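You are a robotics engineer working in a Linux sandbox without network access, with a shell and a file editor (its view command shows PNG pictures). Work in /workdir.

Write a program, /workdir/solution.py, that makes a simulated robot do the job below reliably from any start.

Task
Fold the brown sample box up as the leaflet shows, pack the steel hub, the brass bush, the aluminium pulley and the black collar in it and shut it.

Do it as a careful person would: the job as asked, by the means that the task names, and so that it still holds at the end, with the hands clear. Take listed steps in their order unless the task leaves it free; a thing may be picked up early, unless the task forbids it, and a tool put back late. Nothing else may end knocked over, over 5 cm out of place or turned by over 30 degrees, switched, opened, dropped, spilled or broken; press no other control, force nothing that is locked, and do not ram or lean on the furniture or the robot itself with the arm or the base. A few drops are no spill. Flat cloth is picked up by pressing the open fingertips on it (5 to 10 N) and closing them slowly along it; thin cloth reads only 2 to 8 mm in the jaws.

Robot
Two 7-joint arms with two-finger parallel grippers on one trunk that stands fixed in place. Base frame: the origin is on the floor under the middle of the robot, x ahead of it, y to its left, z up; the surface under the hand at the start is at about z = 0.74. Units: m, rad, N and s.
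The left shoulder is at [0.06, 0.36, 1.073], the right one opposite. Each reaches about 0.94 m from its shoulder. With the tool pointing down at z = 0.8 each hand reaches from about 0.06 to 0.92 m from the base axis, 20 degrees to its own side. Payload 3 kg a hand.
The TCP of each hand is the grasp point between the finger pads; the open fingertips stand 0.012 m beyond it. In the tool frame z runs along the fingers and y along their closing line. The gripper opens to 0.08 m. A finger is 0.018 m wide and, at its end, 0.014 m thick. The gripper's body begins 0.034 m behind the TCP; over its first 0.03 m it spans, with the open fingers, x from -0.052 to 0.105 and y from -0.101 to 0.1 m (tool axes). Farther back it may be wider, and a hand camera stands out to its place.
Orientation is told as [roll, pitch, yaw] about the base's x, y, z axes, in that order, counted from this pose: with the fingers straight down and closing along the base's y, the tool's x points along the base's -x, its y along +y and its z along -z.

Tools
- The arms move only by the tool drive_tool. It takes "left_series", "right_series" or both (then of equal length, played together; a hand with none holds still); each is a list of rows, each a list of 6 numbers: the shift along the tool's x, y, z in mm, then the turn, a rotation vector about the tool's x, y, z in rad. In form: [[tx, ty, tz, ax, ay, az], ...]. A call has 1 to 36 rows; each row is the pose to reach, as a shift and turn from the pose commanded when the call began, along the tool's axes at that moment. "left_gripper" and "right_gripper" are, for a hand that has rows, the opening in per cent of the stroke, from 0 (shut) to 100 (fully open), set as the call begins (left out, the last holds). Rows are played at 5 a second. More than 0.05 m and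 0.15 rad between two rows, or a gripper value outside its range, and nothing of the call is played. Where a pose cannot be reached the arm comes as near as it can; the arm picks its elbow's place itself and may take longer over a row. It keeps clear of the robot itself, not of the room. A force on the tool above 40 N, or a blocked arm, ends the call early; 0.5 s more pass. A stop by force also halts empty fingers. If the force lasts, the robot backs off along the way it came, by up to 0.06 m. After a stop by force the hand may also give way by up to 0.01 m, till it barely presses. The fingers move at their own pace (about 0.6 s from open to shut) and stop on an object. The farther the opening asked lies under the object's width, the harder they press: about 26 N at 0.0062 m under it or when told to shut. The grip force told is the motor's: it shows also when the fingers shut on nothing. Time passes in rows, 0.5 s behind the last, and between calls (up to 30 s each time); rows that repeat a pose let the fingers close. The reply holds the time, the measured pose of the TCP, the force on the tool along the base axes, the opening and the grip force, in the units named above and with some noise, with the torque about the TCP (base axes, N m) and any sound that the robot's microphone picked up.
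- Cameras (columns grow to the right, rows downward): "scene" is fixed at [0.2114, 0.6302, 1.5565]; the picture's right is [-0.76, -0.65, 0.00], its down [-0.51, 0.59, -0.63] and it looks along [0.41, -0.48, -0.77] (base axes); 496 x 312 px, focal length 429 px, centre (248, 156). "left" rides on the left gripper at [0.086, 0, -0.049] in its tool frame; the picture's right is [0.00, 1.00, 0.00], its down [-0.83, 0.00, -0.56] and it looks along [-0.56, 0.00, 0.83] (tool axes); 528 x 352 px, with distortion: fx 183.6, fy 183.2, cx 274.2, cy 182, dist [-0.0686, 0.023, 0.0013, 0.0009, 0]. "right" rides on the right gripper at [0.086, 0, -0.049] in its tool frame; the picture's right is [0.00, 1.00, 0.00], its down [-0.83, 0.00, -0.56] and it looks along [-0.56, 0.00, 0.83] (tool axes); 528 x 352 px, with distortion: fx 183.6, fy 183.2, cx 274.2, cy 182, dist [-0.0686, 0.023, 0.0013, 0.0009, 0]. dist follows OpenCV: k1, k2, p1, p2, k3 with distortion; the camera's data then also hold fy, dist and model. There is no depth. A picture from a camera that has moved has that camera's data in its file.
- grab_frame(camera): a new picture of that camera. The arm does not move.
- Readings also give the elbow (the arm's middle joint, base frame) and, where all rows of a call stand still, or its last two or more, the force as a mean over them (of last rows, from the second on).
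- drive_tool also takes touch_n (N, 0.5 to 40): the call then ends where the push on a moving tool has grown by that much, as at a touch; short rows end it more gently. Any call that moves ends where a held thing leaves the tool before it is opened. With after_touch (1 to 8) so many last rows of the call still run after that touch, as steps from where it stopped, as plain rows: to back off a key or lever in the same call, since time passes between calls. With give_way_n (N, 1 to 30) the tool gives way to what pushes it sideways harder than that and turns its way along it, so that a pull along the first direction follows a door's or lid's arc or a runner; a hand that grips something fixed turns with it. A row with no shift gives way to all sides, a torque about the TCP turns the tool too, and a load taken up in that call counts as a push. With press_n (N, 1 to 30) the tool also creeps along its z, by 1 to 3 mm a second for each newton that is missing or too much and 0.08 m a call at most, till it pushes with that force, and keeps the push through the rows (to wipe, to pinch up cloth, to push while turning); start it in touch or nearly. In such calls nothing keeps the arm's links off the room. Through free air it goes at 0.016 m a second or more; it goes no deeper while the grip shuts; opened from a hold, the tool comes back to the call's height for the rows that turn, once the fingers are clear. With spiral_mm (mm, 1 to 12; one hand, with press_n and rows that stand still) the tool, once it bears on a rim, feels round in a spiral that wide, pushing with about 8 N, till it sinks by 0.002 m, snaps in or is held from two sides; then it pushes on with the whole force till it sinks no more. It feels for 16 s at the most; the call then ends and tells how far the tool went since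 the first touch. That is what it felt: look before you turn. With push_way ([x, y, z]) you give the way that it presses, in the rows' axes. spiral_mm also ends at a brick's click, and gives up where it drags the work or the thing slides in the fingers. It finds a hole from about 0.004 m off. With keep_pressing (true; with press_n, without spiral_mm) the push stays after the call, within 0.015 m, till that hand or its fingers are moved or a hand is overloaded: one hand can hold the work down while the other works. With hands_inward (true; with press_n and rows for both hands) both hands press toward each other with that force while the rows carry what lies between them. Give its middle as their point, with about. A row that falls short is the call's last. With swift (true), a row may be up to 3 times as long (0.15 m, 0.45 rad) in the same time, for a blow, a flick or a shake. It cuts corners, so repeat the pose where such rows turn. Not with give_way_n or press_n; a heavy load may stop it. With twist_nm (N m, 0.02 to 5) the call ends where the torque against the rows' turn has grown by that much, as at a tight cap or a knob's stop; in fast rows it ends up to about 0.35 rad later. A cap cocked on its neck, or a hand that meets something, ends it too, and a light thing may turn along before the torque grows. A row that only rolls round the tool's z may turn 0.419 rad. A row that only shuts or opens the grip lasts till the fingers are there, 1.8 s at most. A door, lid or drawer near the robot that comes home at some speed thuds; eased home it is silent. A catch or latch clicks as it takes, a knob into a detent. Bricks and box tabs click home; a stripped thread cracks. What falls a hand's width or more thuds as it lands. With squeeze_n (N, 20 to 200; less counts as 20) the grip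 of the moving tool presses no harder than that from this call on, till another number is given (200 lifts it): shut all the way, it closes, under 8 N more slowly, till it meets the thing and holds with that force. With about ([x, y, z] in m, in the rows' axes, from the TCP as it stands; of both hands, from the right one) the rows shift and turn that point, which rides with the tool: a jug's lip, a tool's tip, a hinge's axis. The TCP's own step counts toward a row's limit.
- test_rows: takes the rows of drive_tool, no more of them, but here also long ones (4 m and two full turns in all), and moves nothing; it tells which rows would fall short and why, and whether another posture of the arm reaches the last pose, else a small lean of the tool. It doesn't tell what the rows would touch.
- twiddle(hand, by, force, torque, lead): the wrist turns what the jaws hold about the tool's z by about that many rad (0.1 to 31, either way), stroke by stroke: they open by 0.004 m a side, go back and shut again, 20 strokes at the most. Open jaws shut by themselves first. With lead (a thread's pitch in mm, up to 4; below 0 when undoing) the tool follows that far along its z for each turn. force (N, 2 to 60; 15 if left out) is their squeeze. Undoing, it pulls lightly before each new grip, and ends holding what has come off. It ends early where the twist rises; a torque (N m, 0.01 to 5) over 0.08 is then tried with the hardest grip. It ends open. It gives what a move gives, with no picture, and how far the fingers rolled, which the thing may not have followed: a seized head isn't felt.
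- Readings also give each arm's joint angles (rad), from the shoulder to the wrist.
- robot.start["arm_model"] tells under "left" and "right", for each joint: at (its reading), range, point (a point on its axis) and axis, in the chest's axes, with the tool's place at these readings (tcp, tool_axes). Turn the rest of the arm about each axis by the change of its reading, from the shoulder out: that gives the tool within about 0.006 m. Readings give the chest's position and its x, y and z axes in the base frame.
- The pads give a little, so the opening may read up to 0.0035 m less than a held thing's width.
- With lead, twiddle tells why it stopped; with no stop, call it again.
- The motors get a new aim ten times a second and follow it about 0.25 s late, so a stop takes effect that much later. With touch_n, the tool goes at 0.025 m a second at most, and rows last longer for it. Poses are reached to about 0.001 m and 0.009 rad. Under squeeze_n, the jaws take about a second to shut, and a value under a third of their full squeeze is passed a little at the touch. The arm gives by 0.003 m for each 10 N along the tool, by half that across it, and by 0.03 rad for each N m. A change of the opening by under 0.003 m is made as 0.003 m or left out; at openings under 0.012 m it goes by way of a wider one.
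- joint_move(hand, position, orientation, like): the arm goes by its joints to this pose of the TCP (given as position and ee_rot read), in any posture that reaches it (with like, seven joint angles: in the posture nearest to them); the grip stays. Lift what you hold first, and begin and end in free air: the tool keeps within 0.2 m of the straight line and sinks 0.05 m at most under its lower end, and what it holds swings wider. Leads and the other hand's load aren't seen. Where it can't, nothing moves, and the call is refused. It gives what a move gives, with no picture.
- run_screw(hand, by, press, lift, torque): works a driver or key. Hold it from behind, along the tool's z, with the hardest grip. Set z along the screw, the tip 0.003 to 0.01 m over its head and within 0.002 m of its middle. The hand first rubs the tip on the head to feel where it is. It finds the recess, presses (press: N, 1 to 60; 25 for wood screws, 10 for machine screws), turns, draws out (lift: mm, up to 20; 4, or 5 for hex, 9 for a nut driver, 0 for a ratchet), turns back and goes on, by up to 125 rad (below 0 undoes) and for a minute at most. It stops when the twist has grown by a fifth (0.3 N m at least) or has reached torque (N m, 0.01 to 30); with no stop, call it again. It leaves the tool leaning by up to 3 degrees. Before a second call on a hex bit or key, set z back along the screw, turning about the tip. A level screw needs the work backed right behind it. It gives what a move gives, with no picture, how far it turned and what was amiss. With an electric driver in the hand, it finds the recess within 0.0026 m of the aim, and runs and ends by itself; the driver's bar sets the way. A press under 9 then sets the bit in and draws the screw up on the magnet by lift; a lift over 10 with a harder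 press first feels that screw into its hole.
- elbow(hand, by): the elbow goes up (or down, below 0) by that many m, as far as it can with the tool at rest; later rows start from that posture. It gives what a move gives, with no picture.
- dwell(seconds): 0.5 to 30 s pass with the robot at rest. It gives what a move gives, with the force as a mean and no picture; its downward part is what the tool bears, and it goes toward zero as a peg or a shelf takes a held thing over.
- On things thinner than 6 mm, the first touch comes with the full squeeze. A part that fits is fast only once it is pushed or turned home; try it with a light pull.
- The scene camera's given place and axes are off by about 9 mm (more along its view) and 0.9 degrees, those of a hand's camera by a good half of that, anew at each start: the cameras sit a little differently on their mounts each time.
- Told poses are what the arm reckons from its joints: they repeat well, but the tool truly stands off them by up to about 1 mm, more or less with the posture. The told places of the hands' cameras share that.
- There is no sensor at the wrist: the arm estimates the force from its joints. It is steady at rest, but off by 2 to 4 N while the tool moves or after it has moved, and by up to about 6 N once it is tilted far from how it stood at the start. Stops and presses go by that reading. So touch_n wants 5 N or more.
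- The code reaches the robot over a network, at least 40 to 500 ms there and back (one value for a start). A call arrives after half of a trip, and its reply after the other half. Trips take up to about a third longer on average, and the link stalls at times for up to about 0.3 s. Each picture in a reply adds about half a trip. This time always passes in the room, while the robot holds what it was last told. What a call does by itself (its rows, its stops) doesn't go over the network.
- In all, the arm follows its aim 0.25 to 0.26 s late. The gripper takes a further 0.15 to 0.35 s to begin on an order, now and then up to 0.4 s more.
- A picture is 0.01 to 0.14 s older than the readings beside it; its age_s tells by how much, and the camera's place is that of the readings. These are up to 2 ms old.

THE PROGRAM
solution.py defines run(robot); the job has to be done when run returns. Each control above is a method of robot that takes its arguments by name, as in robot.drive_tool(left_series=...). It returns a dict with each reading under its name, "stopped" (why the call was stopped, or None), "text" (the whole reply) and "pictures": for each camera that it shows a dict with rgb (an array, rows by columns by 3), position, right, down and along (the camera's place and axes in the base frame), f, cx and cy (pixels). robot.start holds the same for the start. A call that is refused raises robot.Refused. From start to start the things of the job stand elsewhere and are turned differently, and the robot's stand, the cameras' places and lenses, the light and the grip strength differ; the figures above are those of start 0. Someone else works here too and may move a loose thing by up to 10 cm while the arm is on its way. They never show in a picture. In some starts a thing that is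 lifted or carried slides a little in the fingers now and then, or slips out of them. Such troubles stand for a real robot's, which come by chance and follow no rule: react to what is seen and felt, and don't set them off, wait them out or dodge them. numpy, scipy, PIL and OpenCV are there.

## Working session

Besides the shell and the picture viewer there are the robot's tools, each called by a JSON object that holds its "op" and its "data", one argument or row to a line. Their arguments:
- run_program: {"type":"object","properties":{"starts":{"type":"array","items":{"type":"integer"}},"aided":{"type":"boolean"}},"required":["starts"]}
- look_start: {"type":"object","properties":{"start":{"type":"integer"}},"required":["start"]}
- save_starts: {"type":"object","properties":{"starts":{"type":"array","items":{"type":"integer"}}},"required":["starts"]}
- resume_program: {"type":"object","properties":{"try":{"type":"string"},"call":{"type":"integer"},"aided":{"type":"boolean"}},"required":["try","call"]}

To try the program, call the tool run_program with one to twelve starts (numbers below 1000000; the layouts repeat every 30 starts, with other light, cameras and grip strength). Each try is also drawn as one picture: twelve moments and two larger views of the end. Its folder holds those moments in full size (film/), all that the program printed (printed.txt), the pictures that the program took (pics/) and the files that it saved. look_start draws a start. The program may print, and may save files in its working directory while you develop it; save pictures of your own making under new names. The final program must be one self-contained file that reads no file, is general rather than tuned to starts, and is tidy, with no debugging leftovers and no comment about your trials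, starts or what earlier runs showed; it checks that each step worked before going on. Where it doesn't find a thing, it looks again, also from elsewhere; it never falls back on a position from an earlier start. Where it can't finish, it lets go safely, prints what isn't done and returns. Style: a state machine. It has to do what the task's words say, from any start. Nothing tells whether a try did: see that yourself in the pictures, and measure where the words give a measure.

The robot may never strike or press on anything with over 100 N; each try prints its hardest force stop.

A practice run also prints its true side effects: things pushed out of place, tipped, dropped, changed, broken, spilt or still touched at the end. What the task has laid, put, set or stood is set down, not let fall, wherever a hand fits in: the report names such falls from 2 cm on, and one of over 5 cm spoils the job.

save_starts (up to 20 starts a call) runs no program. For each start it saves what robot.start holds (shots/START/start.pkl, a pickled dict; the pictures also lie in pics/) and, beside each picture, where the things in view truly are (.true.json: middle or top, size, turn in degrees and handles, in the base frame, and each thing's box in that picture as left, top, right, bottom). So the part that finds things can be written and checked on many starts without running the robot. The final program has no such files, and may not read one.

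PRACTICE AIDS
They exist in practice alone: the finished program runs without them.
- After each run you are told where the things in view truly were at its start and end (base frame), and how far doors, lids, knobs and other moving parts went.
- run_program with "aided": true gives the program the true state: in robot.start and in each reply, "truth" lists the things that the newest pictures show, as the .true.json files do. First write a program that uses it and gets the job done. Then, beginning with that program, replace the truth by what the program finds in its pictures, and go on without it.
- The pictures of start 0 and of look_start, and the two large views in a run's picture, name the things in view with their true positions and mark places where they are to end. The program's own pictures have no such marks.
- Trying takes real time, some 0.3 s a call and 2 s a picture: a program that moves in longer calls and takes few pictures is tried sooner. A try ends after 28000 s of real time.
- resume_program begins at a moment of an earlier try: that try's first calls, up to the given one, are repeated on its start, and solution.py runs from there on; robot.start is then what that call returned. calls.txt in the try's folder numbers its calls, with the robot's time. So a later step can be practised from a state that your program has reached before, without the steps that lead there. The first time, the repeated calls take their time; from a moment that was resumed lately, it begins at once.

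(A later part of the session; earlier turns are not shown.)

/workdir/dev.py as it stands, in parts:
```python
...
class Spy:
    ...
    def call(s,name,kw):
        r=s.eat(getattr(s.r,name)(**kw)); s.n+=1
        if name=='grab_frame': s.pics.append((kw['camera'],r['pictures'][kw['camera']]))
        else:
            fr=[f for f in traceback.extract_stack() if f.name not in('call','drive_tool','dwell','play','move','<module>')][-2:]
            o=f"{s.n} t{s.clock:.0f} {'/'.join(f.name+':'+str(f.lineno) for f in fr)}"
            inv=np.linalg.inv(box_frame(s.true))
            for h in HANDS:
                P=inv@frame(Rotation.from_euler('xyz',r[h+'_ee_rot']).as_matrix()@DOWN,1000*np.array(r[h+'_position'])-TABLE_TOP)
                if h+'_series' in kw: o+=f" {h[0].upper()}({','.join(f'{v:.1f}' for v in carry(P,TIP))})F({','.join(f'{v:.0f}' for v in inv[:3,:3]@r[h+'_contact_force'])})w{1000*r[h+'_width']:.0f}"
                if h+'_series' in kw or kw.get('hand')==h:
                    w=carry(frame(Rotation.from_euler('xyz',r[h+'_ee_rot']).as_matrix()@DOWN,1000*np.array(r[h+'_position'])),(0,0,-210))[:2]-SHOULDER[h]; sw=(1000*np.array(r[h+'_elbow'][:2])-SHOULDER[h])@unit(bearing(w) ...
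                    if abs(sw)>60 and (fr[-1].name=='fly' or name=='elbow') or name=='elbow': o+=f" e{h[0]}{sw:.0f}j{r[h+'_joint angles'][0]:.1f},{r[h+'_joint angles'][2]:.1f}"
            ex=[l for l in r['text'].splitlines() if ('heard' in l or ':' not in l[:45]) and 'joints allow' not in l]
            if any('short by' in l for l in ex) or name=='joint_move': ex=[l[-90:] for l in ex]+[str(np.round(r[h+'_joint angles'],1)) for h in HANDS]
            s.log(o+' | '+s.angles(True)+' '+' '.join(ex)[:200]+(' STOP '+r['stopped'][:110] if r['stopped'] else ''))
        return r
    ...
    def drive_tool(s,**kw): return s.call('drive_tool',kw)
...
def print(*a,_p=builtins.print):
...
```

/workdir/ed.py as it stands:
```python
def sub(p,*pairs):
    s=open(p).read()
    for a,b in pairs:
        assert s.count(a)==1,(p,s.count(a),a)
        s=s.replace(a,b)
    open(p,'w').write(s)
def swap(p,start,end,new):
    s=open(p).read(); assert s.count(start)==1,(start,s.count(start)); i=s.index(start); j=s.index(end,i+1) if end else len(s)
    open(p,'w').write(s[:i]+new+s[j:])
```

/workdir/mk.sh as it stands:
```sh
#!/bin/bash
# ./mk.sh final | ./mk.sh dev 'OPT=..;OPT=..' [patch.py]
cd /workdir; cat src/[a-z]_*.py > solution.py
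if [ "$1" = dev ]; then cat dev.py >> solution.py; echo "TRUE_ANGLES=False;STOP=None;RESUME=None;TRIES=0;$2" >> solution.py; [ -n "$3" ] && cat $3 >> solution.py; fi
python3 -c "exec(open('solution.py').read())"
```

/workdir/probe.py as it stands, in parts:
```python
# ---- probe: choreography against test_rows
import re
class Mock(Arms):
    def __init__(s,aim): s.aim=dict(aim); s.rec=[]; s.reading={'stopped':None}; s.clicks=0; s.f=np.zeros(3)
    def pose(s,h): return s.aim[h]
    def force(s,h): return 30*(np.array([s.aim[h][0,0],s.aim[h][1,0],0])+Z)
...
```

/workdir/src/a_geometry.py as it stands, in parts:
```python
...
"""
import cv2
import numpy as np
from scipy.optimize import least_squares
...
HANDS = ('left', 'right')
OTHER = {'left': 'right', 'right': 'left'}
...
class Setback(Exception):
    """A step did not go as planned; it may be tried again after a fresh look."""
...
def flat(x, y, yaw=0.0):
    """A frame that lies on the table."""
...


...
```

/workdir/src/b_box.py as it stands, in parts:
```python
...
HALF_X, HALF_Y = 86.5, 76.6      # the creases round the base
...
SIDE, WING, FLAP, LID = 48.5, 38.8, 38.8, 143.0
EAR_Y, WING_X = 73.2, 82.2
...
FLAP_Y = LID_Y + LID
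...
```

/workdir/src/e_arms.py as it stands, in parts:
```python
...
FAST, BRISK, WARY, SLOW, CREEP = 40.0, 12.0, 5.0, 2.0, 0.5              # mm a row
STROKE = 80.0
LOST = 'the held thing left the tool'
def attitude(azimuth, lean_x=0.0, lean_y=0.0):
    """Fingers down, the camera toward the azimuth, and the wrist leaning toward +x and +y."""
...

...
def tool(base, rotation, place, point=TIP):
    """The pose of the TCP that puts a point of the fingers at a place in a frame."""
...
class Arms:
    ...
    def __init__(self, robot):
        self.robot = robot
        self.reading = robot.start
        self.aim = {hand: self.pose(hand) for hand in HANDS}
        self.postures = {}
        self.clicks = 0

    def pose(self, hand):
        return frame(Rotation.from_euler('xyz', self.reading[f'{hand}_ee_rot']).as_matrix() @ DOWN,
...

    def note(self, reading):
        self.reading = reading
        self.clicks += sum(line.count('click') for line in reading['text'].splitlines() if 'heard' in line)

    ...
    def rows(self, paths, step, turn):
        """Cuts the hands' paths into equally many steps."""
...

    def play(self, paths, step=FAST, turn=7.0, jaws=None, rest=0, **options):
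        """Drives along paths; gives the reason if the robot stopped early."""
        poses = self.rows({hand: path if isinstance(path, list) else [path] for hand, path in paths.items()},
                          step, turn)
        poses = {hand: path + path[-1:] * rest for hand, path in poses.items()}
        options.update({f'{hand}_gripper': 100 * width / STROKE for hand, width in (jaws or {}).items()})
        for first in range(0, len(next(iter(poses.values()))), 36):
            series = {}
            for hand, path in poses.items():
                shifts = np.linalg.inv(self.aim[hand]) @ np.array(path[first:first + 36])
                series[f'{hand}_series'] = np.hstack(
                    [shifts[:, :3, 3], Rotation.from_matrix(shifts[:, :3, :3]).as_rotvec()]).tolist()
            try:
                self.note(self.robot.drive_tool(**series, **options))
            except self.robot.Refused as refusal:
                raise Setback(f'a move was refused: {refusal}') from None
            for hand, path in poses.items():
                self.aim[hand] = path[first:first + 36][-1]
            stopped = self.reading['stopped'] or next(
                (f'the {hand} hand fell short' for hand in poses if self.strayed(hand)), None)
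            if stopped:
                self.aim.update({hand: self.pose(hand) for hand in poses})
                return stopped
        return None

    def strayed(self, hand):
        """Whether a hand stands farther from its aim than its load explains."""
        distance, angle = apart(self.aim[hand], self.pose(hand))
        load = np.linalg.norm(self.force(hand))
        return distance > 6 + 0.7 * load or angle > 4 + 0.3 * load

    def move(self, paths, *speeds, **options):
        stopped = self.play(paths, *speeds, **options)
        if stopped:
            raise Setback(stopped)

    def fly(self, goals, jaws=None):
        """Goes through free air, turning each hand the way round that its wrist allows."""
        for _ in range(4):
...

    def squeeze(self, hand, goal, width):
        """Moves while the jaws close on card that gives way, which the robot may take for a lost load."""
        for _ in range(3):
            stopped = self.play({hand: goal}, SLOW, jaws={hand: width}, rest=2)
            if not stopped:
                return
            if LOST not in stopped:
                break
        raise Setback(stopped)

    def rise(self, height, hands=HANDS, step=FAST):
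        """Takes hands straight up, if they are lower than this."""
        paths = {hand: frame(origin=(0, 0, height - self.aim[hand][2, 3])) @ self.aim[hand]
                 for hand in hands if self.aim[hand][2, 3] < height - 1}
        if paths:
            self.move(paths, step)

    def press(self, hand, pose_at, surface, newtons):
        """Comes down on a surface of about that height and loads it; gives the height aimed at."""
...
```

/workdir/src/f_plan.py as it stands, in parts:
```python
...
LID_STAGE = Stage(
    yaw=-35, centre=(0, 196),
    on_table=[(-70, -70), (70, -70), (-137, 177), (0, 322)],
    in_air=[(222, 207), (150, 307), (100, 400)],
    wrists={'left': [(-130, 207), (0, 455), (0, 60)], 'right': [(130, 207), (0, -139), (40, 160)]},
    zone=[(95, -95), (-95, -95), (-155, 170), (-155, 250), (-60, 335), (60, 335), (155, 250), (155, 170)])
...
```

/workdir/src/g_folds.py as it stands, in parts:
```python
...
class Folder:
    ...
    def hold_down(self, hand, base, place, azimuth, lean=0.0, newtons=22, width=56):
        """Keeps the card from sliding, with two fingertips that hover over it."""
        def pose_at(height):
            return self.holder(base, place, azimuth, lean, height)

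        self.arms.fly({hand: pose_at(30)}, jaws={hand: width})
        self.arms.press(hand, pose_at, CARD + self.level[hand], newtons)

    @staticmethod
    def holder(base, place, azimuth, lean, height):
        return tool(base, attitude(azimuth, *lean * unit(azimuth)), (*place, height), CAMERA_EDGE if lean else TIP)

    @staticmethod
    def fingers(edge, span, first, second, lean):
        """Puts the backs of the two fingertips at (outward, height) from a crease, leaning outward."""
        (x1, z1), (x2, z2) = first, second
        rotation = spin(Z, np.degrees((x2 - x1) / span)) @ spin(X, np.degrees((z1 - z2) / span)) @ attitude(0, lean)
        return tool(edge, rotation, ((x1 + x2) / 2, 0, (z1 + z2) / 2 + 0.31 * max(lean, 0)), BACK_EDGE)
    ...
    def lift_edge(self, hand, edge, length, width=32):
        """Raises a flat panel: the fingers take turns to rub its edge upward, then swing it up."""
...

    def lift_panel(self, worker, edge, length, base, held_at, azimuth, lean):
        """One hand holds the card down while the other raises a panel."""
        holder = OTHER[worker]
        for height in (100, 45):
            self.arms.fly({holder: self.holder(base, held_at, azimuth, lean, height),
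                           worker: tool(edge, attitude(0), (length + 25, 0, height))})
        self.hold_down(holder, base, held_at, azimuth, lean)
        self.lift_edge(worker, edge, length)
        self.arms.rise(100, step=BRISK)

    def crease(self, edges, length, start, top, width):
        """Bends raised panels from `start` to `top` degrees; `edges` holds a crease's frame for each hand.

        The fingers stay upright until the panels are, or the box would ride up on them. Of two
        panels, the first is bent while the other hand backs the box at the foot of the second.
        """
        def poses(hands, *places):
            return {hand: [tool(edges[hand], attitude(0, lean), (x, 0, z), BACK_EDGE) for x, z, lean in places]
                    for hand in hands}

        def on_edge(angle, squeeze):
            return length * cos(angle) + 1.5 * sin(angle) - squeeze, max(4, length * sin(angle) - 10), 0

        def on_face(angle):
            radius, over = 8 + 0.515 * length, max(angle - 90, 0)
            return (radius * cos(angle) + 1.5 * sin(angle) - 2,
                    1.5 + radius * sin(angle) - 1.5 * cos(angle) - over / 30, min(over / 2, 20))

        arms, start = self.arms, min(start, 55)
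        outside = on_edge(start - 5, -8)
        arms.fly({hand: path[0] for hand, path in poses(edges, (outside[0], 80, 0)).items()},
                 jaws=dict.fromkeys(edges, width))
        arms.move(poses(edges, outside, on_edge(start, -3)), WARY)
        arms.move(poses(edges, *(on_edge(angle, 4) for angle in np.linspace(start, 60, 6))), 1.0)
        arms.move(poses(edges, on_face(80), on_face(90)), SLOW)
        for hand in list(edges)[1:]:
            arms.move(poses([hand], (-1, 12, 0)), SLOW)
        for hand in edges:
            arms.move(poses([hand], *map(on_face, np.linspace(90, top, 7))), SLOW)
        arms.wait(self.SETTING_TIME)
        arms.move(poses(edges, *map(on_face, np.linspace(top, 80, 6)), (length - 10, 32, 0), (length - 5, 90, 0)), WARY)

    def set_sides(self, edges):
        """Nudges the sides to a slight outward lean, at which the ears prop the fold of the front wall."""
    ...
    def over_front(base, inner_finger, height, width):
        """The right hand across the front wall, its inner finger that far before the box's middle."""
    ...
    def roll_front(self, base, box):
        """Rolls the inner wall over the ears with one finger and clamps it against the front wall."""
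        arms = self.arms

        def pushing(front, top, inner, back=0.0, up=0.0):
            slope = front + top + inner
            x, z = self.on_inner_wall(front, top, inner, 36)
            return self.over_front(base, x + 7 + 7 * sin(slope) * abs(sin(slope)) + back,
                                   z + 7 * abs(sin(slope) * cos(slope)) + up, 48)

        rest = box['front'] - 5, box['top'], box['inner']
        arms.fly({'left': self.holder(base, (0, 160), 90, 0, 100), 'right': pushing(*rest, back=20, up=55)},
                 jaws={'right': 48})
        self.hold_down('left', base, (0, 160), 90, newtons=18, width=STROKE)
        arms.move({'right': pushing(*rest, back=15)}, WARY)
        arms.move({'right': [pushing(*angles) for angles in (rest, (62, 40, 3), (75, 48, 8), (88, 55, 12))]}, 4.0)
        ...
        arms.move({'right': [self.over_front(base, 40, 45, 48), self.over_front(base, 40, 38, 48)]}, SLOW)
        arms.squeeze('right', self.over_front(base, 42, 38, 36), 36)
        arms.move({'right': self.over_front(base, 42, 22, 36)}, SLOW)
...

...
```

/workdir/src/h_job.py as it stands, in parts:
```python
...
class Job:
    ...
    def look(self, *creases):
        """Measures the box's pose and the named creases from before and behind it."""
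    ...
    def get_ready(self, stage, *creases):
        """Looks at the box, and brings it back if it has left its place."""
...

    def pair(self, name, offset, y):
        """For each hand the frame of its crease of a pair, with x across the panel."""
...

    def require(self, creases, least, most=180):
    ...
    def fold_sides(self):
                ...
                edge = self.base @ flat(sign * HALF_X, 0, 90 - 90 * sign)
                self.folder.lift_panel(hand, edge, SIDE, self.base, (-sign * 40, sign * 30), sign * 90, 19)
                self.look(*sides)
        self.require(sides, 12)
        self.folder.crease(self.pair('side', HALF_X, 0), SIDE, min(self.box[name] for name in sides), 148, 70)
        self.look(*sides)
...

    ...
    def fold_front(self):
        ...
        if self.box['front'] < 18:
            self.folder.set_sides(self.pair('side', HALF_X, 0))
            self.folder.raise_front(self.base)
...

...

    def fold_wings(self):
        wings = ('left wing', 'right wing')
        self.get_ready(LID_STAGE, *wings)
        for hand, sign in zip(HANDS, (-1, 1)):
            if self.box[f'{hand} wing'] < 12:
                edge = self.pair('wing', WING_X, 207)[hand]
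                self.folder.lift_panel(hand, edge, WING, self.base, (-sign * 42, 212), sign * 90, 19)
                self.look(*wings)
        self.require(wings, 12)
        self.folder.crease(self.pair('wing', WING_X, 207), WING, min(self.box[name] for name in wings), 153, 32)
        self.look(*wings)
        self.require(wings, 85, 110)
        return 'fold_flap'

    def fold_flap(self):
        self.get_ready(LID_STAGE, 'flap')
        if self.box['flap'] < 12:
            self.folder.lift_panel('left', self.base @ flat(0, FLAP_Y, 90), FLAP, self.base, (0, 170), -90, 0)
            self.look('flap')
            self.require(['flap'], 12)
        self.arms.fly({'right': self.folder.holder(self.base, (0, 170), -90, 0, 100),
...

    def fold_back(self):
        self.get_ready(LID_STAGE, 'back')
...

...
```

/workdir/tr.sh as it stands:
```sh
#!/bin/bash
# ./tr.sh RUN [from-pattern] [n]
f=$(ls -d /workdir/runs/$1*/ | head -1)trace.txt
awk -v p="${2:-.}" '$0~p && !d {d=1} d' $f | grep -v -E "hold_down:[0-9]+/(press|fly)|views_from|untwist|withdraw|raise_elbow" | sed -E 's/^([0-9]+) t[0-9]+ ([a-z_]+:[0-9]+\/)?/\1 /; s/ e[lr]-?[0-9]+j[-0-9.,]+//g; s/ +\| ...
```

```bash
cd /workdir; cat > /tmp/e.py <<'EOF'
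from ed import *
sub('src/a_geometry.py',("import cv2\n","import re\n\nimport cv2\n"))
swap('src/e_arms.py',"    def play(self","    def strayed",'''    def play(self, paths, step=FAST, turn=7.0, jaws=None, rest=0, **options):
        """Drives along paths; gives the reason if the robot stopped early."""
        poses = self.rows({hand: path if isinstance(path, list) else [path] for hand, path in paths.items()},
                          step, turn)
        poses = {hand: path + path[-1:] * rest for hand, path in poses.items()}
        options.update({f'{hand}_gripper': 100 * width / STROKE for hand, width in (jaws or {}).items()})
        count, done, alarms = len(next(iter(poses.values()))), 0, 0
        while done < count:
            stopped = self.drive({hand: path[done:done + 36] for hand, path in poses.items()}, options)
            if not stopped:
                done += 36
            elif LOST in stopped and not self.carrying and alarms < 6:
                # Card that gives way between the jaws feels like a lost load.
                row = re.search(r'row (\\d+)', stopped)
                done, alarms = done + (int(row[1]) - 1 if row else 0), alarms + 1
            else:
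                return stopped
        return None

    def drive(self, poses, options):
        """Makes one call of the robot; gives the reason if it ended early."""
        series = {}
        for hand, path in poses.items():
            shifts = np.linalg.inv(self.aim[hand]) @ np.array(path)
            series[f'{hand}_series'] = np.hstack(
                [shifts[:, :3, 3], Rotation.from_matrix(shifts[:, :3, :3]).as_rotvec()]).tolist()
        try:
            self.note(self.robot.drive_tool(**series, **options))
        except self.robot.Refused as refusal:
            raise Setback(f'a move was refused: {refusal}') from None
        self.aim.update({hand: path[-1] for hand, path in poses.items()})
        stopped = self.reading['stopped'] or next(
            (f'the {hand} hand fell short' for hand in poses if self.strayed(hand)), None)
        if stopped:
            self.aim.update({hand: self.pose(hand) for hand in poses})
        return stopped

''')
swap('src/e_arms.py',"    def squeeze(self","    def rise","")
sub('src/e_arms.py',("        self.clicks = 0\n","        self.clicks = 0\n        self.carrying = False\n"),
("""    def note(self""","""    def grip_force(self, hand):
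        return self.reading[f'{hand}_finger_force']

    def note(self"""))
swap('src/g_folds.py',"        arms.squeeze('right', self.over_front(base, 42, 38, 36), 36)","    @staticmethod\n    def on_lid",'''        arms.move({'right': self.over_front(base, 42, 38, 36)}, SLOW, jaws={'right': 36}, rest=2)
        arms.move({'right': self.over_front(base, 42, 22, 36)}, SLOW)
        for width in (28, 21, 15):
            arms.move({'right': self.over_front(base, 78.3 - width, 20, width)}, SLOW, jaws={'right': width}, rest=2)

    def press_front(self, base):
        """The jaws guide the double wall without gripping it, while the palm presses its tabs home."""
        arms, clicks, level = self.arms, self.arms.clicks, self.level['right']

        def at(height, width=10.0):
            return self.over_front(base, 78.3 - width, height, width)

        width = 10.3
        for _ in range(6):
            arms.move({'right': at(level + 13, 14.5)}, SLOW, jaws={'right': 14.5}, rest=2)
            arms.move({'right': at(level + 12)}, SLOW, jaws={'right': width}, rest=4)
            print('try', width, arms.width('right'), arms.grip_force('right'))
            if arms.grip_force('right') > 7:
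                width += 0.5
                continue
            arms.press('right', at, level + 8, 27)
            print('pressed', arms.width('right'), arms.grip_force('right'), arms.clicks)
            if arms.clicks > clicks:
                break
            width -= 0.5
        arms.move({'right': at(level + 13)}, SLOW, jaws={'right': 18}, rest=2)
        arms.rise(100, ['right'], WARY)
        arms.rise(100, step=BRISK)

''')
sub('dev.py',("""not in('call','drive_tool','dwell','play','move','<module>')""","""not in('call','drive_tool','dwell','play','drive','move','<module>')"""))
EOF
python3 /tmp/e.py; ./mk.sh dev 'TRUE_ANGLES=True;TRIES=1;RESUME=("093_start13",250)'
```

```text
(no output)
```

{"op": "resume_program", "data": {
  "try": "093_start13",
  "call": 250,
  "aided": true
}}

```text
start 13: the program ran to its end; ended at 948 s after 127 calls; force stops 0; side effects: none; picture: runs/095_start13/film.png
truly, at the start (base frame, m): brown sample box middle [0.508, 0.151, 0.741], turned 0.0 degrees; steel hub middle [0.575, -0.122, 0.75], turned 137.0 degrees; brown sample box inside top [0.508, 0.153, 0.743], turned 0.0 degrees; brass bush middle [0.431, -0.043, 0.75], turned -177.0 degrees; aluminium pulley middle [0.55, -0.251, 0.75], turned -21.0 degrees; black collar middle [0.46, -0.185, 0.748], turned 71.0 degrees; brown sample box back wall middle [0.508, 0.252, 0.741], turned to -0.0 degrees (shut 90.0, open 0.0); brown sample box right back ear middle [0.618, 0.252, 0.741], turned to 0.0 degrees (shut 90.0, open 0.0); brown sample box right side middle [0.619, 0.152, 0.741], turned to 0.0 degrees (shut 90.0, open 0.0); brown sample box lid middle [0.508, 0.348, 0.741], turned to 0.0 degrees (shut 90.0, open 0.0); brown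 sample box right lid wing middle [0.608, 0.351, 0.741], turned to 0.0 degrees (shut 90.0, open 0.0); brown sample box left back ear middle [0.398, 0.251, 0.741], turned to 0.0 degrees (shut 90.0, open 0.0); brown sample box left side middle [0.398, 0.151, 0.741], turned to 0.0 degrees (shut 90.0, open 0.0); brown sample box left lid wing middle [0.407, 0.35, 0.741], turned to 0.0 degrees (shut 90.0, open 0.0); brown sample box front wall middle [0.509, 0.051, 0.741], turned to -0.0 degrees (shut 90.0, open 0.0); brown sample box right front ear middle [0.619, 0.049, 0.741], turned to -0.0 degrees (shut 90.0, open 0.0)
truly, at the end (base frame, m): brown sample box middle [0.484, -0.139, 0.742], turned -37.0 degrees; steel hub middle [0.612, -0.168, 0.75], turned 136.0 degrees; brown sample box inside top [0.485, -0.137, 0.743], turned -37.0 degrees; brass bush middle [0.484, -0.283, 0.75], turned 163.0 degrees; aluminium pulley middle [0.55, -0.251, 0.75], turned -21.0 degrees; black collar middle [0.4, -0.259, 0.748], turned 71.0 degrees; brown sample box wall top middle [0.439, -0.197, 0.79], turned to 80.2 degrees (shut 90.0, open 0.0); brown sample box front wall middle [0.437, -0.2, 0.766], turned to 89.5 degrees (shut 90.0, open 0.0); brown sample box inner wall middle [0.441, -0.194, 0.767], turned to 98.8 degrees (shut 90.0, open 0.0); brown sample box left front ear middle [0.393, -0.162, 0.766], turned to 89.6 degrees (shut 90.0, open 0.0); brown sample box left lid wing middle [0.529, 0.078, 0.754], turned to 42.0 degrees (shut 90.0, open 0.0); brown sample box lid flap middle [0.658, 0.089, 0.742], turned to 0.1 degrees (shut 90.0, open 0.0); brown sample box lid middle [0.603, 0.017, 0.741], turned to 0.0 degrees (shut 90.0, open 0.0); brown sample box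 left side middle [0.415, -0.086, 0.766], turned to 88.8 degrees (shut 90.0, open 0.0); brown sample box right side middle [0.553, -0.191, 0.766], turned to 88.8 degrees (shut 90.0, open 0.0); leaflet middle [0.846, 0.263, 0.873], turned -79.0 degrees
truly, parts that move: brown sample box back wall turns from 90 (shut) to 0 (open) degrees: -0 at the start, -0 to 2.7 on the way, -0 at the end; brown sample box right back ear turns from 90 (shut) to 0 (open) degrees: 0 at the start, 0 to 84.3 on the way, 84 at the end; brown sample box right side turns from 90 (shut) to 0 (open) degrees: 0 at the start, 0 to 88.8 on the way, 88.8 at the end; brown sample box lid turns from 90 (shut) to 0 (open) degrees: 0 at the start, -0.1 to 0.9 on the way, 0 at the end; brown sample box right lid wing turns from 90 (shut) to 0 (open) degrees: 0 at the start, 0 to 172 on the way, 103.5 at the end; brown sample box left back ear turns from 90 (shut) to 0 (open) degrees: 0 at the start, 0 to 84.4 on the way, 84.1 at the end; brown sample box left side turns from 90 (shut) to 0 (open) degrees: 0 at the start, 0 to 88.8 on the way, 88.8 at the end; brown sample box left lid wing turns from 90 (shut) to 0 (open) degrees: 0 at the start, 0 to 74.8 on the way, 42 at the end
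[250] == lock_front Ls84 Rs83 Lf85 Rf84 Lb84 Rb84 F30 Top26
try 10.3 11.4 2.3
pressed 12.200000000000001 7.7 0
try 9.8 9.4 4.3
pressed 10.9 3.3 2
[290] == fold_wings Ls89 Rs89 Lf90 Rf90 Lb84 Rb84 F90 Top80 In99
Setback while folding the wings: the left wing stands at 42 degrees
Not done: folding the wings, folding the flap, folding the back wall up, packing the parts, shutting the lid
[377] end Ls89 Rs89 Lf90 Rf90 Lb84 Rb84 F90 Top80 In99 Lw42 Rw104 clicks2 [119.9  54.7  10. ] [  88.1 -114.4   10. ] [121.  -48.9  10. ] [   6.7 -146.3    8. ]
```

```bash
cd /workdir; ./tr.sh 095 "press_front" 110 150
```

```text
269 press_front:1089 R(0.2,-70.7,15.1)F(-0,1,5)w14 | F90 In116 
270 press_front:1090 R(0.6,-72.2,12.6)F(-0,1,2)w11 | In120 
271 press:701 R(0.6,-72.2,12.6)F(-0,1,2)w11
272 press:703 R(0.6,-72.0,9.9)F(-1,-2,10)w12 | Top56 
273 press:709 R(0.7,-71.6,9.7)F(-2,-5,19)w12 | Top58 In118 
274 press:709 R(0.6,-71.7,9.4)F(-1,-7,26)w12 | Top62 In114 
275 press_front:1089 R(0.4,-70.3,13.8)F(-1,1,0)w15 | In111 Lid1 
276 press_front:1090 R(0.7,-72.9,12.2)F(-1,1,1)w9 | Top59 In120 
277 press:701 R(0.5,-73.0,13.1)F(-1,1,0)w10
278 press:703 R(0.8,-72.8,9.5)F(-1,-0,7)w10 | Top61 In118 Lid0 
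279 press:709 R(0.8,-72.4,9.1)F(-3,-4,18)w10 | Top66 In113 
280 press:709 R(0.8,-73.1,7.4)F(-1,2,2)w10 | Top80 In99 heard: click, click STOP stopped in row 2 (right hand): the held thing left the tool; the comm
281 press:709 R(1.0,-72.8,7.4)F(-3,-2,20)w11
282 press:709 R(1.0,-72.5,7.4)F(-4,-4,25)w11
283 press:709 R(1.0,-72.5,7.4)F(-4,-4,25)w11
284 press_front:1100 R(1.8,-73.9,13.7)F(-2,2,-2)w18
285 rise:697 R(0.3,-74.4,87.5)F(-1,1,-0)w18
286 rise:697 L(1.2,160.3,93.5)F(1,-1,-2)w80 | Ls89 
# [290] look err(0.4,1.1,0.2) fit0.86 F90+7
# [290] == fold_wings Ls89 Rs89 Lf90 Rf90 Lb84 Rb84 F90 Top80 In99
# [293] look err(0.6,1.4,0.2) fit0.81 Lw0+0 Rw0+0
# [297] look err(0.8,0.8,0.2) fit0.98 
# [297] spots 4 6 5 3
298 fly:651 L(-0.6,288.8,109.8)F(0,-1,0)w80
299 drag:1380 L(-1.0,288.9,55.3)F(0,-1,1)w80
300 press:701 L(-0.8,289.0,7.9)F(1,-2,2)w80
301 press:703 L(-0.8,288.9,2.9)F(0,-0,3)w80
302 press:709 L(-0.8,288.9,2.8)F(-4,-2,15)w80
303 press:709 L(-0.8,288.9,2.7)F(-5,-2,17)w80
304 drag:1382 L(-0.7,288.6,2.8)F(-1,6,15)w80
305 drag:1382 L(0.7,288.3,3.0)F(-2,6,15)w80
306 drag:1382 L(0.8,288.4,2.7)F(-2,5,14)w80
307 rise:697 L(-0.2,286.5,47.7)F(1,-1,-1)w80
# [311] look err(0.5,1.0,0.3) fit0.97 
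# [314] look err(0.2,1.3,0.2) fit0.80 Lw0-0 Rw0-0
315 fly:651 L(-146.4,208.7,99.7)F(2,-1,-1)w80 R(41.9,222.8,102.9)F(-2,-0,1)w80
316 fly:651 L(-146.5,208.7,45.1)F(1,-2,1)w80 R(42.1,222.3,48.2)F(-1,-0,-0)w80
323 fly:651 L(-138.4,207.4,30.2)F(1,-1,0)w32
324 feel_edge:907 L(-138.7,207.3,3.7)F(1,-1,1)w32
325 feel_edge:908 L(-138.4,207.3,0.3)F(0,-0,6)w31
326 slide:901 L(-138.6,206.7,1.4)F(1,0,-1)w32
327 slide:901 L(-134.4,207.4,1.2)F(-5,-1,3)w32
328 slide:901 L(-133.8,207.2,1.1)F(-10,-2,6)w31
329 slide:901 L(-133.6,207.2,1.1)F(-12,-2,6)w31
330 lift_edge:939 L(-131.8,208.7,2.5)F(-4,0,-2)w32 | Lw10 
331 lift_edge:939 L(-131.7,208.2,2.8)F(-2,-1,-2)w31 | Lw12 
332 lift_edge:940 L(-121.3,208.2,23.5)F(-7,-0,1)w31 | Lw45 
333 lift_edge:941 L(-145.3,206.9,45.5)F(1,-1,-1)w32 | Lw19 
334 rise:697 L(-144.0,208.5,87.4)F(2,-1,-2)w32 R(40.7,221.7,88.7)F(-2,1,-1)w56
# [337] look err(-0.1,1.5,0.1) fit0.81 Lw19-0 Rw0+0
338 fly:651 L(-43.1,205.3,103.1)F(1,-0,-1)w80 R(145.6,209.5,100.0)F(-2,0,1)w80
339 fly:651 L(-42.9,205.7,47.5)F(1,-1,1)w80 R(145.1,209.1,45.2)F(-2,1,1)w80
345 fly:651 R(136.6,209.9,31.2)F(-1,1,0)w32
346 feel_edge:907 R(137.5,209.9,5.7)F(-2,0,1)w32
347 feel_edge:908 R(137.3,210.3,1.4)F(-3,-1,5)w32
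348 slide:901 R(137.0,210.2,2.2)F(-1,-1,4)w32 | Lw17 
349 slide:901 R(133.6,209.9,2.3)F(5,2,2)w32
350 slide:901 R(133.2,209.8,2.5)F(9,3,1)w32
351 slide:901 R(132.9,209.7,2.4)F(11,3,1)w32
352 slide:901 R(132.8,209.8,2.4)F(12,2,1)w32
353 lift_edge:939 R(131.2,207.5,5.1)F(9,-1,0)w32 | Rw13 
354 lift_edge:939 R(130.6,207.7,5.3)F(8,3,-0)w32 | Rw18 
355 lift_edge:940 R(116.3,207.8,26.2)F(5,-0,0)w32 | Rw55 
356 lift_edge:941 R(141.9,208.9,45.6)F(-2,1,-2)w32 | Rw25 
357 rise:697 L(-42.5,205.3,88.6)F(1,-1,-1)w56 R(142.5,209.4,88.3)F(-2,1,-1)w32
# [360] look err(0.0,1.0,0.1) fit0.81 Lw17-0 Rw25+2
361 fly:651 L(-138.2,208.4,79.9)F(2,-1,0)w32 R(137.5,208.2,80.6)F(-2,0,0)w32
362 crease:975 L(-133.2,208.2,4.2)F(0,-0,-0)w32 R(131.8,208.8,4.0)F(-0,1,0)w32
363 crease:976 L(-117.3,208.5,23.7)F(-6,-1,0)w32 R(103.1,209.2,25.8)F(3,2,4)w32 | Lw52 Rw75 
364 crease:977 L(-103.5,208.3,30.3)F(-5,-1,1)w32 R(81.5,208.2,30.8)F(4,3,3)w32 | Lw74 Rw112 
365 crease:979 R(82.2,208.8,15.1)F(3,2,7)w32 | Rw130 
366 crease:981 L(-91.7,208.1,10.2)F(-2,-1,0)w32 | Lw68 Rw164 
367 crease:981 R(40.4,209.0,14.6)F(3,0,8)w32 | Rw172 
368 wait:577
369 crease:983 L(-186.3,195.4,90.3)F(-0,-1,-3)w32 R(63.4,209.2,90.0)F(-1,0,0)w32 | Lw42 Rw104 
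# [372] look err(0.1,1.6,0.0) fit0.73 Lw42+0 Rw104+2
!! Setback while folding the wings: the left wing stands at 42 degrees
!! Not done: folding the wings, folding the flap, folding the back wall up, packing the parts, shutting the lid
# [377] end Ls89 Rs89 Lf90 Rf90 Lb84 Rb84 F90 Top80 In99 Lw42 Rw104 clicks2 [119.9  54.7  10. ] [  88.1 -114.4   10. ] [121.  -48.9  10. ] [   6.7 -14
```

```bash
cd /workdir; sed -n 528,557p steps.py | cut -c1-240; cat src/f_plan.py | head -60; cat mkprobe.sh | head -40 | cut -c1-200
```

```text
        b.go(right=b.cmd['right'],right_gripper=(2*PARTS[name]+5)/.8,hold=3); b.go(right=tip(F,ori(-90),[*xy,90]),step=0.01)
    look(b); lg(b,'packed')
def wings(b,top=160,wait=10):
    F=b.F=truebox2(b.r)
    def P(e,z,lean):
        return dict(left=tip(F,ori(180,lean),[-e,207,z],(-9,0,12)),right=tip(F,ori(0,-lean),[e,207,z],(-9,0,12)))
    def PP(l):
        ps=[P(*a) for a in l]; return {h:[p[h] for p in ps] for h in ('left','right')}
    turn(b,**P(140,80,0)); b.air(**P(128,30,0),left_gripper=40,right_gripper=40)
    def arc(t,sq): return (82.2+38.8*cs(t)+1.5*sn(t)-sq, max(3,38.8*sn(t)-10),0)
    def over(t,r=28): return (82.2+r*cs(t)+1.5*sn(t)-2,1.5+r*sn(t)-1.5*cs(t)-max(0,t-90)/30,-min(20,max(0,(t-90)/2)))
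    b.go(**PP([(128,3,0),arc(18,-3)]),step=0.005)
    b.go(**PP([arc(18,3)]+[arc(t,4) for t in np.linspace(21,60,5)]),step=0.001)
    b.go(**PP([over(t) for t in np.linspace(80,top,7)]),step=0.002); lg(b,'over')
    b.r=b.robot.dwell(seconds=wait)
    b.go(**PP([over(t) for t in np.linspace(top,80,6)]+[(118,32,0),(125,80,0)]),step=0.005); print('rest',angs(b))
def flap(b,top=170,wait=10):
    F=b.F=truebox2(b.r); E=F@T(rot('z',90)); w='left'
    def Hd(z): return tip(F,ori(-90),[0,170,z])
    turn(b,right=Hd(100),left=tip(E,ori(0),[340,0,100]))
    press(b,'right',Hd)
    lift(b,w,E,267.7,38.8,'Fl',grip=70)
    def over(t,r=28): return RC(E,267.7+r*cs(t)+1.5*sn(t)-2,1.5+r*sn(t)-1.5*cs(t)-max(0,t-90)/30,min(20,max(0,(t-90)/2)))
    def arc(t,sq): return RC(E,267.7+38.8*cs(t)+1.5*sn(t)-sq, max(3,38.8*sn(t)-10),0)
    b.air(left=RC(E,315,20,0)); b.go(left=[RC(E,315,3,0),arc(18,-3)],step=0.005)
    b.go(left=[arc(18,3)]+[arc(t,4) for t in np.linspace(21,60,5)],step=0.001)
    b.go(left=[over(t) for t in np.linspace(80,top,8)],step=0.002); lg(b,'over')
    b.r=b.robot.dwell(seconds=wait)
    b.go(left=[over(t) for t in np.linspace(top,80,6)]+[RC(E,305,32,0),RC(E,315,90,0)],step=0.005)
    b.go(right=[Hd(5),Hd(90)]); lg(b,'rest')
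# ---------------------------------------------------------------- where to work

class Stage:
    """A way for the box to lie while it is worked on. All points are in the box frame."""

    def __init__(self, yaw, centre, on_table, in_air, wrists, zone):
        self.yaw = yaw
        self.centre = np.array(centre, float)    # the point that should lie midway between the arms
        self.on_table = np.array(on_table)       # these need table under them
        self.in_air = np.array(in_air)           # these must keep clear of what stands on the table
        self.wrists = wrists                     # these must be within reach
        self.zone = np.array(zone, float)        # no part may lie within these

    def best_place(self, bench):
        """The pose of the box (x, y, yaw) that leaves the widest margins."""
        origins = GRID[::2, ::2].reshape(-1, 2)
        turn = flat(0, 0, self.yaw)

        def placed(points):
            return origins[:, None] + carry(turn, points)

        margins = [bench.margin(placed(self.on_table)), bench.room(placed(self.in_air))]
        margins += [reach_margin(hand, placed(points)) + 15 for hand, points in self.wrists.items()]
        offset = np.abs(placed([self.centre])[:, 0] - (520, 45)) @ (0.04, 0.15)
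        return (*origins[(np.minimum(np.hstack(margins).min(axis=1), 22) - offset).argmax()], self.yaw)


TRAY_STAGE = Stage(
    yaw=-25, centre=(0, 0),
    on_table=[(-150, 15), (-150, -45), (55, -195), (-55, -195)],
    in_air=[(240, 15), (215, 113), (135, 262), (80, 310)],
    wrists={'left': [(150, 113), (-150, 113), (-145, 0)], 'right': [(145, 15), (150, -113), (0, -185)]},
    zone=[(165, 60), (135, -135), (60, -205), (-60, -205), (-135, -135), (-165, 60), (-122, 250), (-66, 307),
          (66, 307), (122, 250)])
LID_STAGE = Stage(
    yaw=-35, centre=(0, 196),
    on_table=[(-70, -70), (70, -70), (-137, 177), (0, 322)],
    in_air=[(222, 207), (150, 307), (100, 400)],
    wrists={'left': [(-130, 207), (0, 455), (0, 60)], 'right': [(130, 207), (0, -139), (40, 160)]},
    zone=[(95, -95), (-95, -95), (-155, 170), (-155, 250), (-60, 335), (60, 335), (155, 250), (155, 170)])

MIDDLE = np.array([0.0, 62.0])                   # of the flat blank

# Where two fingertips can press on the card to drag it: (point, bearing of the line between them,
# creases that must be flat).
DRAG_SPOTS = [
    ((0, 287), 0, ('back', 'lid', 'flap')),
    ((104, 147), 90, ('right side', 'right wing')),
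    ((-104, 147), 90, ('left side', 'left wing')),
    ((0, -100), 0, ('left side', 'right side', 'front')),
    ((0, 205), 0, ('back', 'lid')),
]


def footprint(box):
    """Points of the box's rims as seen from above, in the box frame."""
    return edge_points(panel_frames({**box, 'x': 0, 'y': 0, 'yaw': 0}), slice(None, None, 3))[:, :2]


def route(box, goal, bench):
cd /workdir; cat src/[a-z]_*.py probe.py > solution.py; echo "DYAW=0;ONLY=None;$1" >> solution.py; python3 -c "exec(open('solution.py').read())"
```

```bash
cd /workdir; cat > /tmp/e.py <<'EOF'
from ed import *
swap('src/g_folds.py',"    def lift_panel(","    def crease(",'''    def fold_panel(self, worker, edge, length, angle, top, base, *hold):
        """One hand holds the card down while the other raises a panel and, given a `top`, creases it."""
        holder = OTHER[worker]
        for height in (100, 50):
            self.arms.fly({holder: self.holder(base, *hold, height),
                           worker: tool(edge, attitude(0), (length + 25, 0, height))})
        self.hold_down(holder, base, *hold)
        if angle < 12:
            self.lift_edge(worker, edge, length)
        if top:
            self.crease({worker: edge}, length, max(angle, 15), top, 32)
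        self.arms.rise(100, step=BRISK)

''')
sub('src/g_folds.py',
("""        The fingers stay upright until the panels are, or the box would ride up on them. Of two
        panels, the first is bent while the other hand backs the box at the foot of the second.
""","""        One hand leans away from the hand that holds the box. Two hands stay upright until the panels
        are, or the box would ride up on them; then the first bends while the second backs the box.
"""),
("- over / 30, min(over / 2, 20))","- over / 30, np.clip(over / 2, least_lean, 20))"),
("        arms, start = self.arms, min(start, 55)\n","        arms, start, least_lean = self.arms, min(start, 55), 15 if len(edges) == 1 else 0\n"),
("            arms.move(poses([hand], (-1, 12, 0)), SLOW)","            arms.move(poses([hand], (10, 25, 0), (10, 7, 0), (0, 7, 0)), SLOW)"),
)
sub('src/h_job.py',
("self.folder.lift_panel(hand, edge, SIDE, self.base, (-sign * 40, sign * 30), sign * 90, 19)","self.folder.fold_panel(hand, edge, SIDE, 0, None, self.base, (-sign * 40, sign * 30), sign * 90, 19)"),
("self.pair('side', HALF_X, 0), SIDE","self.pair(HALF_X, 0), SIDE"),
("set_sides(self.pair('side', HALF_X, 0))","set_sides(self.pair(HALF_X, 0))"),
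("def pair(self, name, offset, y)","def pair(self, offset, y)"),
)
swap('src/h_job.py',"    def fold_wings(","    def fold_back(",'''    def fold_wings(self):
        self.get_ready(LID_STAGE, 'left wing', 'right wing')
        for hand, sign in zip(HANDS, (-1, 1)):
            wing = f'{hand} wing'
            if self.box[wing] < 85:
                self.folder.fold_panel(hand, self.pair(WING_X, 207)[hand], WING, self.box[wing], 153,
                                       self.base, (-sign * 52, 207), 90 + 90 * sign, 14)
                self.look(wing)
                self.require([wing], 85, 110)
        return 'fold_flap'

    def fold_flap(self):
        self.get_ready(LID_STAGE, 'flap')
        self.folder.fold_panel('left', self.base @ flat(0, FLAP_Y, 90), FLAP, self.box['flap'], 97,
                               self.base, (0, 150), -90, 0)
        self.look('flap')
        self.require(['flap'], 45, 75)
        return 'fold_back'

''')
swap('src/g_folds.py',"        width = 10.3\n","        arms.move({'right': at(level + 13)}, SLOW, jaws={'right': 18}",'''        width = 10.0
        for _ in range(10):
            arms.move({'right': at(level + 13, 14.5)}, SLOW, jaws={'right': 14.5}, rest=2)
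            arms.move({'right': at(level + 12)}, SLOW, jaws={'right': width}, rest=4)
            if arms.grip_force('right') > 7:
                width += 0.3
            elif arms.width('right') > 10.8:
                width -= 0.3
            else:
                arms.press('right', at, level + 8, 26)
            if arms.clicks > clicks:
                break
''')
EOF
python3 /tmp/e.py; ./mk.sh dev 'TRUE_ANGLES=True;TRIES=1;RESUME=("095_start13",290)'
```

```text
(no output)
```

{"op": "resume_program", "data": {
  "try": "095_start13",
  "call": 290,
  "aided": true
}}

```text
start 13: the program ran to its end; ended at 871 s after 59 calls; force stops 0; side effects: none; picture: runs/096_start13/film.png
truly, at the start (base frame, m): brown sample box middle [0.508, 0.151, 0.741], turned 0.0 degrees; steel hub middle [0.575, -0.122, 0.75], turned 137.0 degrees; brown sample box inside top [0.508, 0.153, 0.743], turned 0.0 degrees; brass bush middle [0.431, -0.043, 0.75], turned -177.0 degrees; aluminium pulley middle [0.55, -0.251, 0.75], turned -21.0 degrees; black collar middle [0.46, -0.185, 0.748], turned 71.0 degrees; brown sample box back wall middle [0.508, 0.252, 0.741], turned to -0.0 degrees (shut 90.0, open 0.0); brown sample box right back ear middle [0.618, 0.252, 0.741], turned to 0.0 degrees (shut 90.0, open 0.0); brown sample box right side middle [0.619, 0.152, 0.741], turned to 0.0 degrees (shut 90.0, open 0.0); brown sample box lid middle [0.508, 0.348, 0.741], turned to 0.0 degrees (shut 90.0, open 0.0); brown sample box right lid wing middle [0.608, 0.351, 0.741], turned to 0.0 degrees (shut 90.0, open 0.0); brown sample box left back ear middle [0.398, 0.251, 0.741], turned to 0.0 degrees (shut 90.0, open 0.0); brown sample box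 left side middle [0.398, 0.151, 0.741], turned to 0.0 degrees (shut 90.0, open 0.0); brown sample box left lid wing middle [0.407, 0.35, 0.741], turned to 0.0 degrees (shut 90.0, open 0.0); brown sample box front wall middle [0.509, 0.051, 0.741], turned to -0.0 degrees (shut 90.0, open 0.0); brown sample box right front ear middle [0.619, 0.049, 0.741], turned to -0.0 degrees (shut 90.0, open 0.0)
truly, at the end (base frame, m): brown sample box middle [0.439, -0.113, 0.742], turned -35.0 degrees; steel hub middle [0.612, -0.168, 0.75], turned 136.0 degrees; brown sample box inside top [0.44, -0.111, 0.743], turned -35.0 degrees; brass bush middle [0.484, -0.283, 0.75], turned 163.0 degrees; aluminium pulley middle [0.55, -0.251, 0.75], turned -21.0 degrees; black collar middle [0.4, -0.259, 0.748], turned 71.0 degrees; brown sample box wall top middle [0.397, -0.173, 0.79], turned to 80.2 degrees (shut 90.0, open 0.0); brown sample box right front ear middle [0.445, -0.206, 0.766], turned to 89.6 degrees (shut 90.0, open 0.0); brown sample box front wall middle [0.395, -0.176, 0.766], turned to 89.5 degrees (shut 90.0, open 0.0); brown sample box inner wall middle [0.399, -0.17, 0.767], turned to 98.8 degrees (shut 90.0, open 0.0); brown sample box lid flap middle [0.603, 0.123, 0.742], turned to 0.0 degrees (shut 90.0, open 0.0); brown sample box left front ear middle [0.35, -0.14, 0.766], turned to 89.6 degrees (shut 90.0, open 0.0); brown sample box lid middle [0.551, 0.049, 0.741], turned to 0.0 degrees (shut 90.0, open 0.0); brown sample box left lid wing middle [0.47, 0.108, 0.742], turned to 0.0 degrees (shut 90.0, open 0.0); brown sample box right side middle [0.511, -0.162, 0.766], turned to 88.8 degrees (shut 90.0, open 0.0); leaflet middle [0.846, 0.263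, 0.873], turned -79.0 degrees
truly, parts that move: brown sample box back wall turns from 90 (shut) to 0 (open) degrees: -0 at the start, -0 to 2.7 on the way, -0 at the end; brown sample box right back ear turns from 90 (shut) to 0 (open) degrees: 0 at the start, 0 to 84.3 on the way, 84 at the end; brown sample box right side turns from 90 (shut) to 0 (open) degrees: 0 at the start, 0 to 88.8 on the way, 88.8 at the end; brown sample box lid turns from 90 (shut) to 0 (open) degrees: 0 at the start, 0 to 0.9 on the way, 0 at the end; brown sample box right lid wing turns from 90 (shut) to 0 (open) degrees: 0 at the start, 0 to 0.1 on the way, 0.1 at the end; brown sample box left back ear turns from 90 (shut) to 0 (open) degrees: 0 at the start, 0 to 84.4 on the way, 84.1 at the end; brown sample box left side turns from 90 (shut) to 0 (open) degrees: 0 at the start, 0 to 88.8 on the way, 88.8 at the end; brown sample box left lid wing turns from 90 (shut) to 0 (open) degrees: 0 at the start, 0 to 9 on the way, 0 at the end
[290] == fold_wings Ls89 Rs89 Lf90 Rf90 Lb84 Rb84 F90 Top80 In99
Setback while folding the wings: the left wing stands at 0 degrees
Not done: folding the wings, folding the flap, folding the back wall up, packing the parts, shutting the lid
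[349] end Ls89 Rs89 Lf90 Rf90 Lb84 Rb84 F90 Top80 In99 clicks0 [173.4  53.2  10. ] [ 133.8 -114.3   10. ] [169.8 -50.4  10. ] [  51.1 -142.4    8. ]
```

```bash
cd /workdir; ./tr.sh 096 "Lw0" 150 150 | grep -v -E "feel_edge|slide|press:|drag"
```

```text
# [293] look err(0.5,1.1,0.1) fit0.85 Lw0+1 Rw0+0
# [297] look err(0.8,0.7,0.2) fit0.99 
# [297] spots 4 6 5 3
298 fly:651 L(-1.2,288.1,110.5)F(1,-2,-1)w80
307 rise:697 L(-0.6,287.2,48.2)F(1,-1,-2)w80
# [311] look err(0.4,1.4,0.1) fit0.94 
# [314] look err(0.2,1.6,0.2) fit0.79 Lw0+0 Rw0-0
315 fly:651 L(-147.3,208.1,100.2)F(3,-1,1)w80 R(43.6,208.7,102.1)F(-3,0,0)w80
316 fly:651 L(-147.0,208.1,50.2)F(-0,0,0)w80 R(43.3,208.8,51.9)F(-1,2,0)w80
323 fly:651 L(-139.3,206.6,30.2)F(2,-1,0)w32
330 lift_edge:939 L(-132.1,207.2,2.7)F(-3,-1,-3)w31 | Lw9 
331 lift_edge:939 L(-130.6,206.7,4.6)F(0,-1,-0)w32 | Lw-0 
332 lift_edge:940 L(-118.9,207.2,23.7)F(-0,1,-1)w32
333 lift_edge:941 L(-146.5,206.0,44.8)F(1,-1,-1)w32
334 fly:651 L(-141.3,205.3,80.1)F(1,-1,-0)w32
335 crease:978 L(-135.8,206.3,4.4)F(0,0,0)w32
336 crease:979 L(-112.0,206.6,23.7)F(-0,-0,-2)w32
337 crease:980 L(-94.1,206.6,27.2)F(0,1,0)w32
338 crease:984 L(-68.3,206.1,10.7)F(1,0,0)w32
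339 wait:577
340 crease:986 L(-128.8,205.6,90.6)F(1,-2,-2)w32
341 rise:697 R(41.3,207.9,88.0)F(-1,1,-0)w56
# [344] look err(0.1,1.4,0.1) fit0.79 Lw0-0
!! Setback while folding the wings: the left wing stands at 0 degrees
!! Not done: folding the wings, folding the flap, folding the back wall up, packing the parts, shutting the lid
# [349] end Ls89 Rs89 Lf90 Rf90 Lb84 Rb84 F90 Top80 In99 clicks0 [173.4  53.2  10. ] [ 133.8 -114.3   10. ] [169.8 -50.4  10. ] [  51.1 -142.4    8. ]
```

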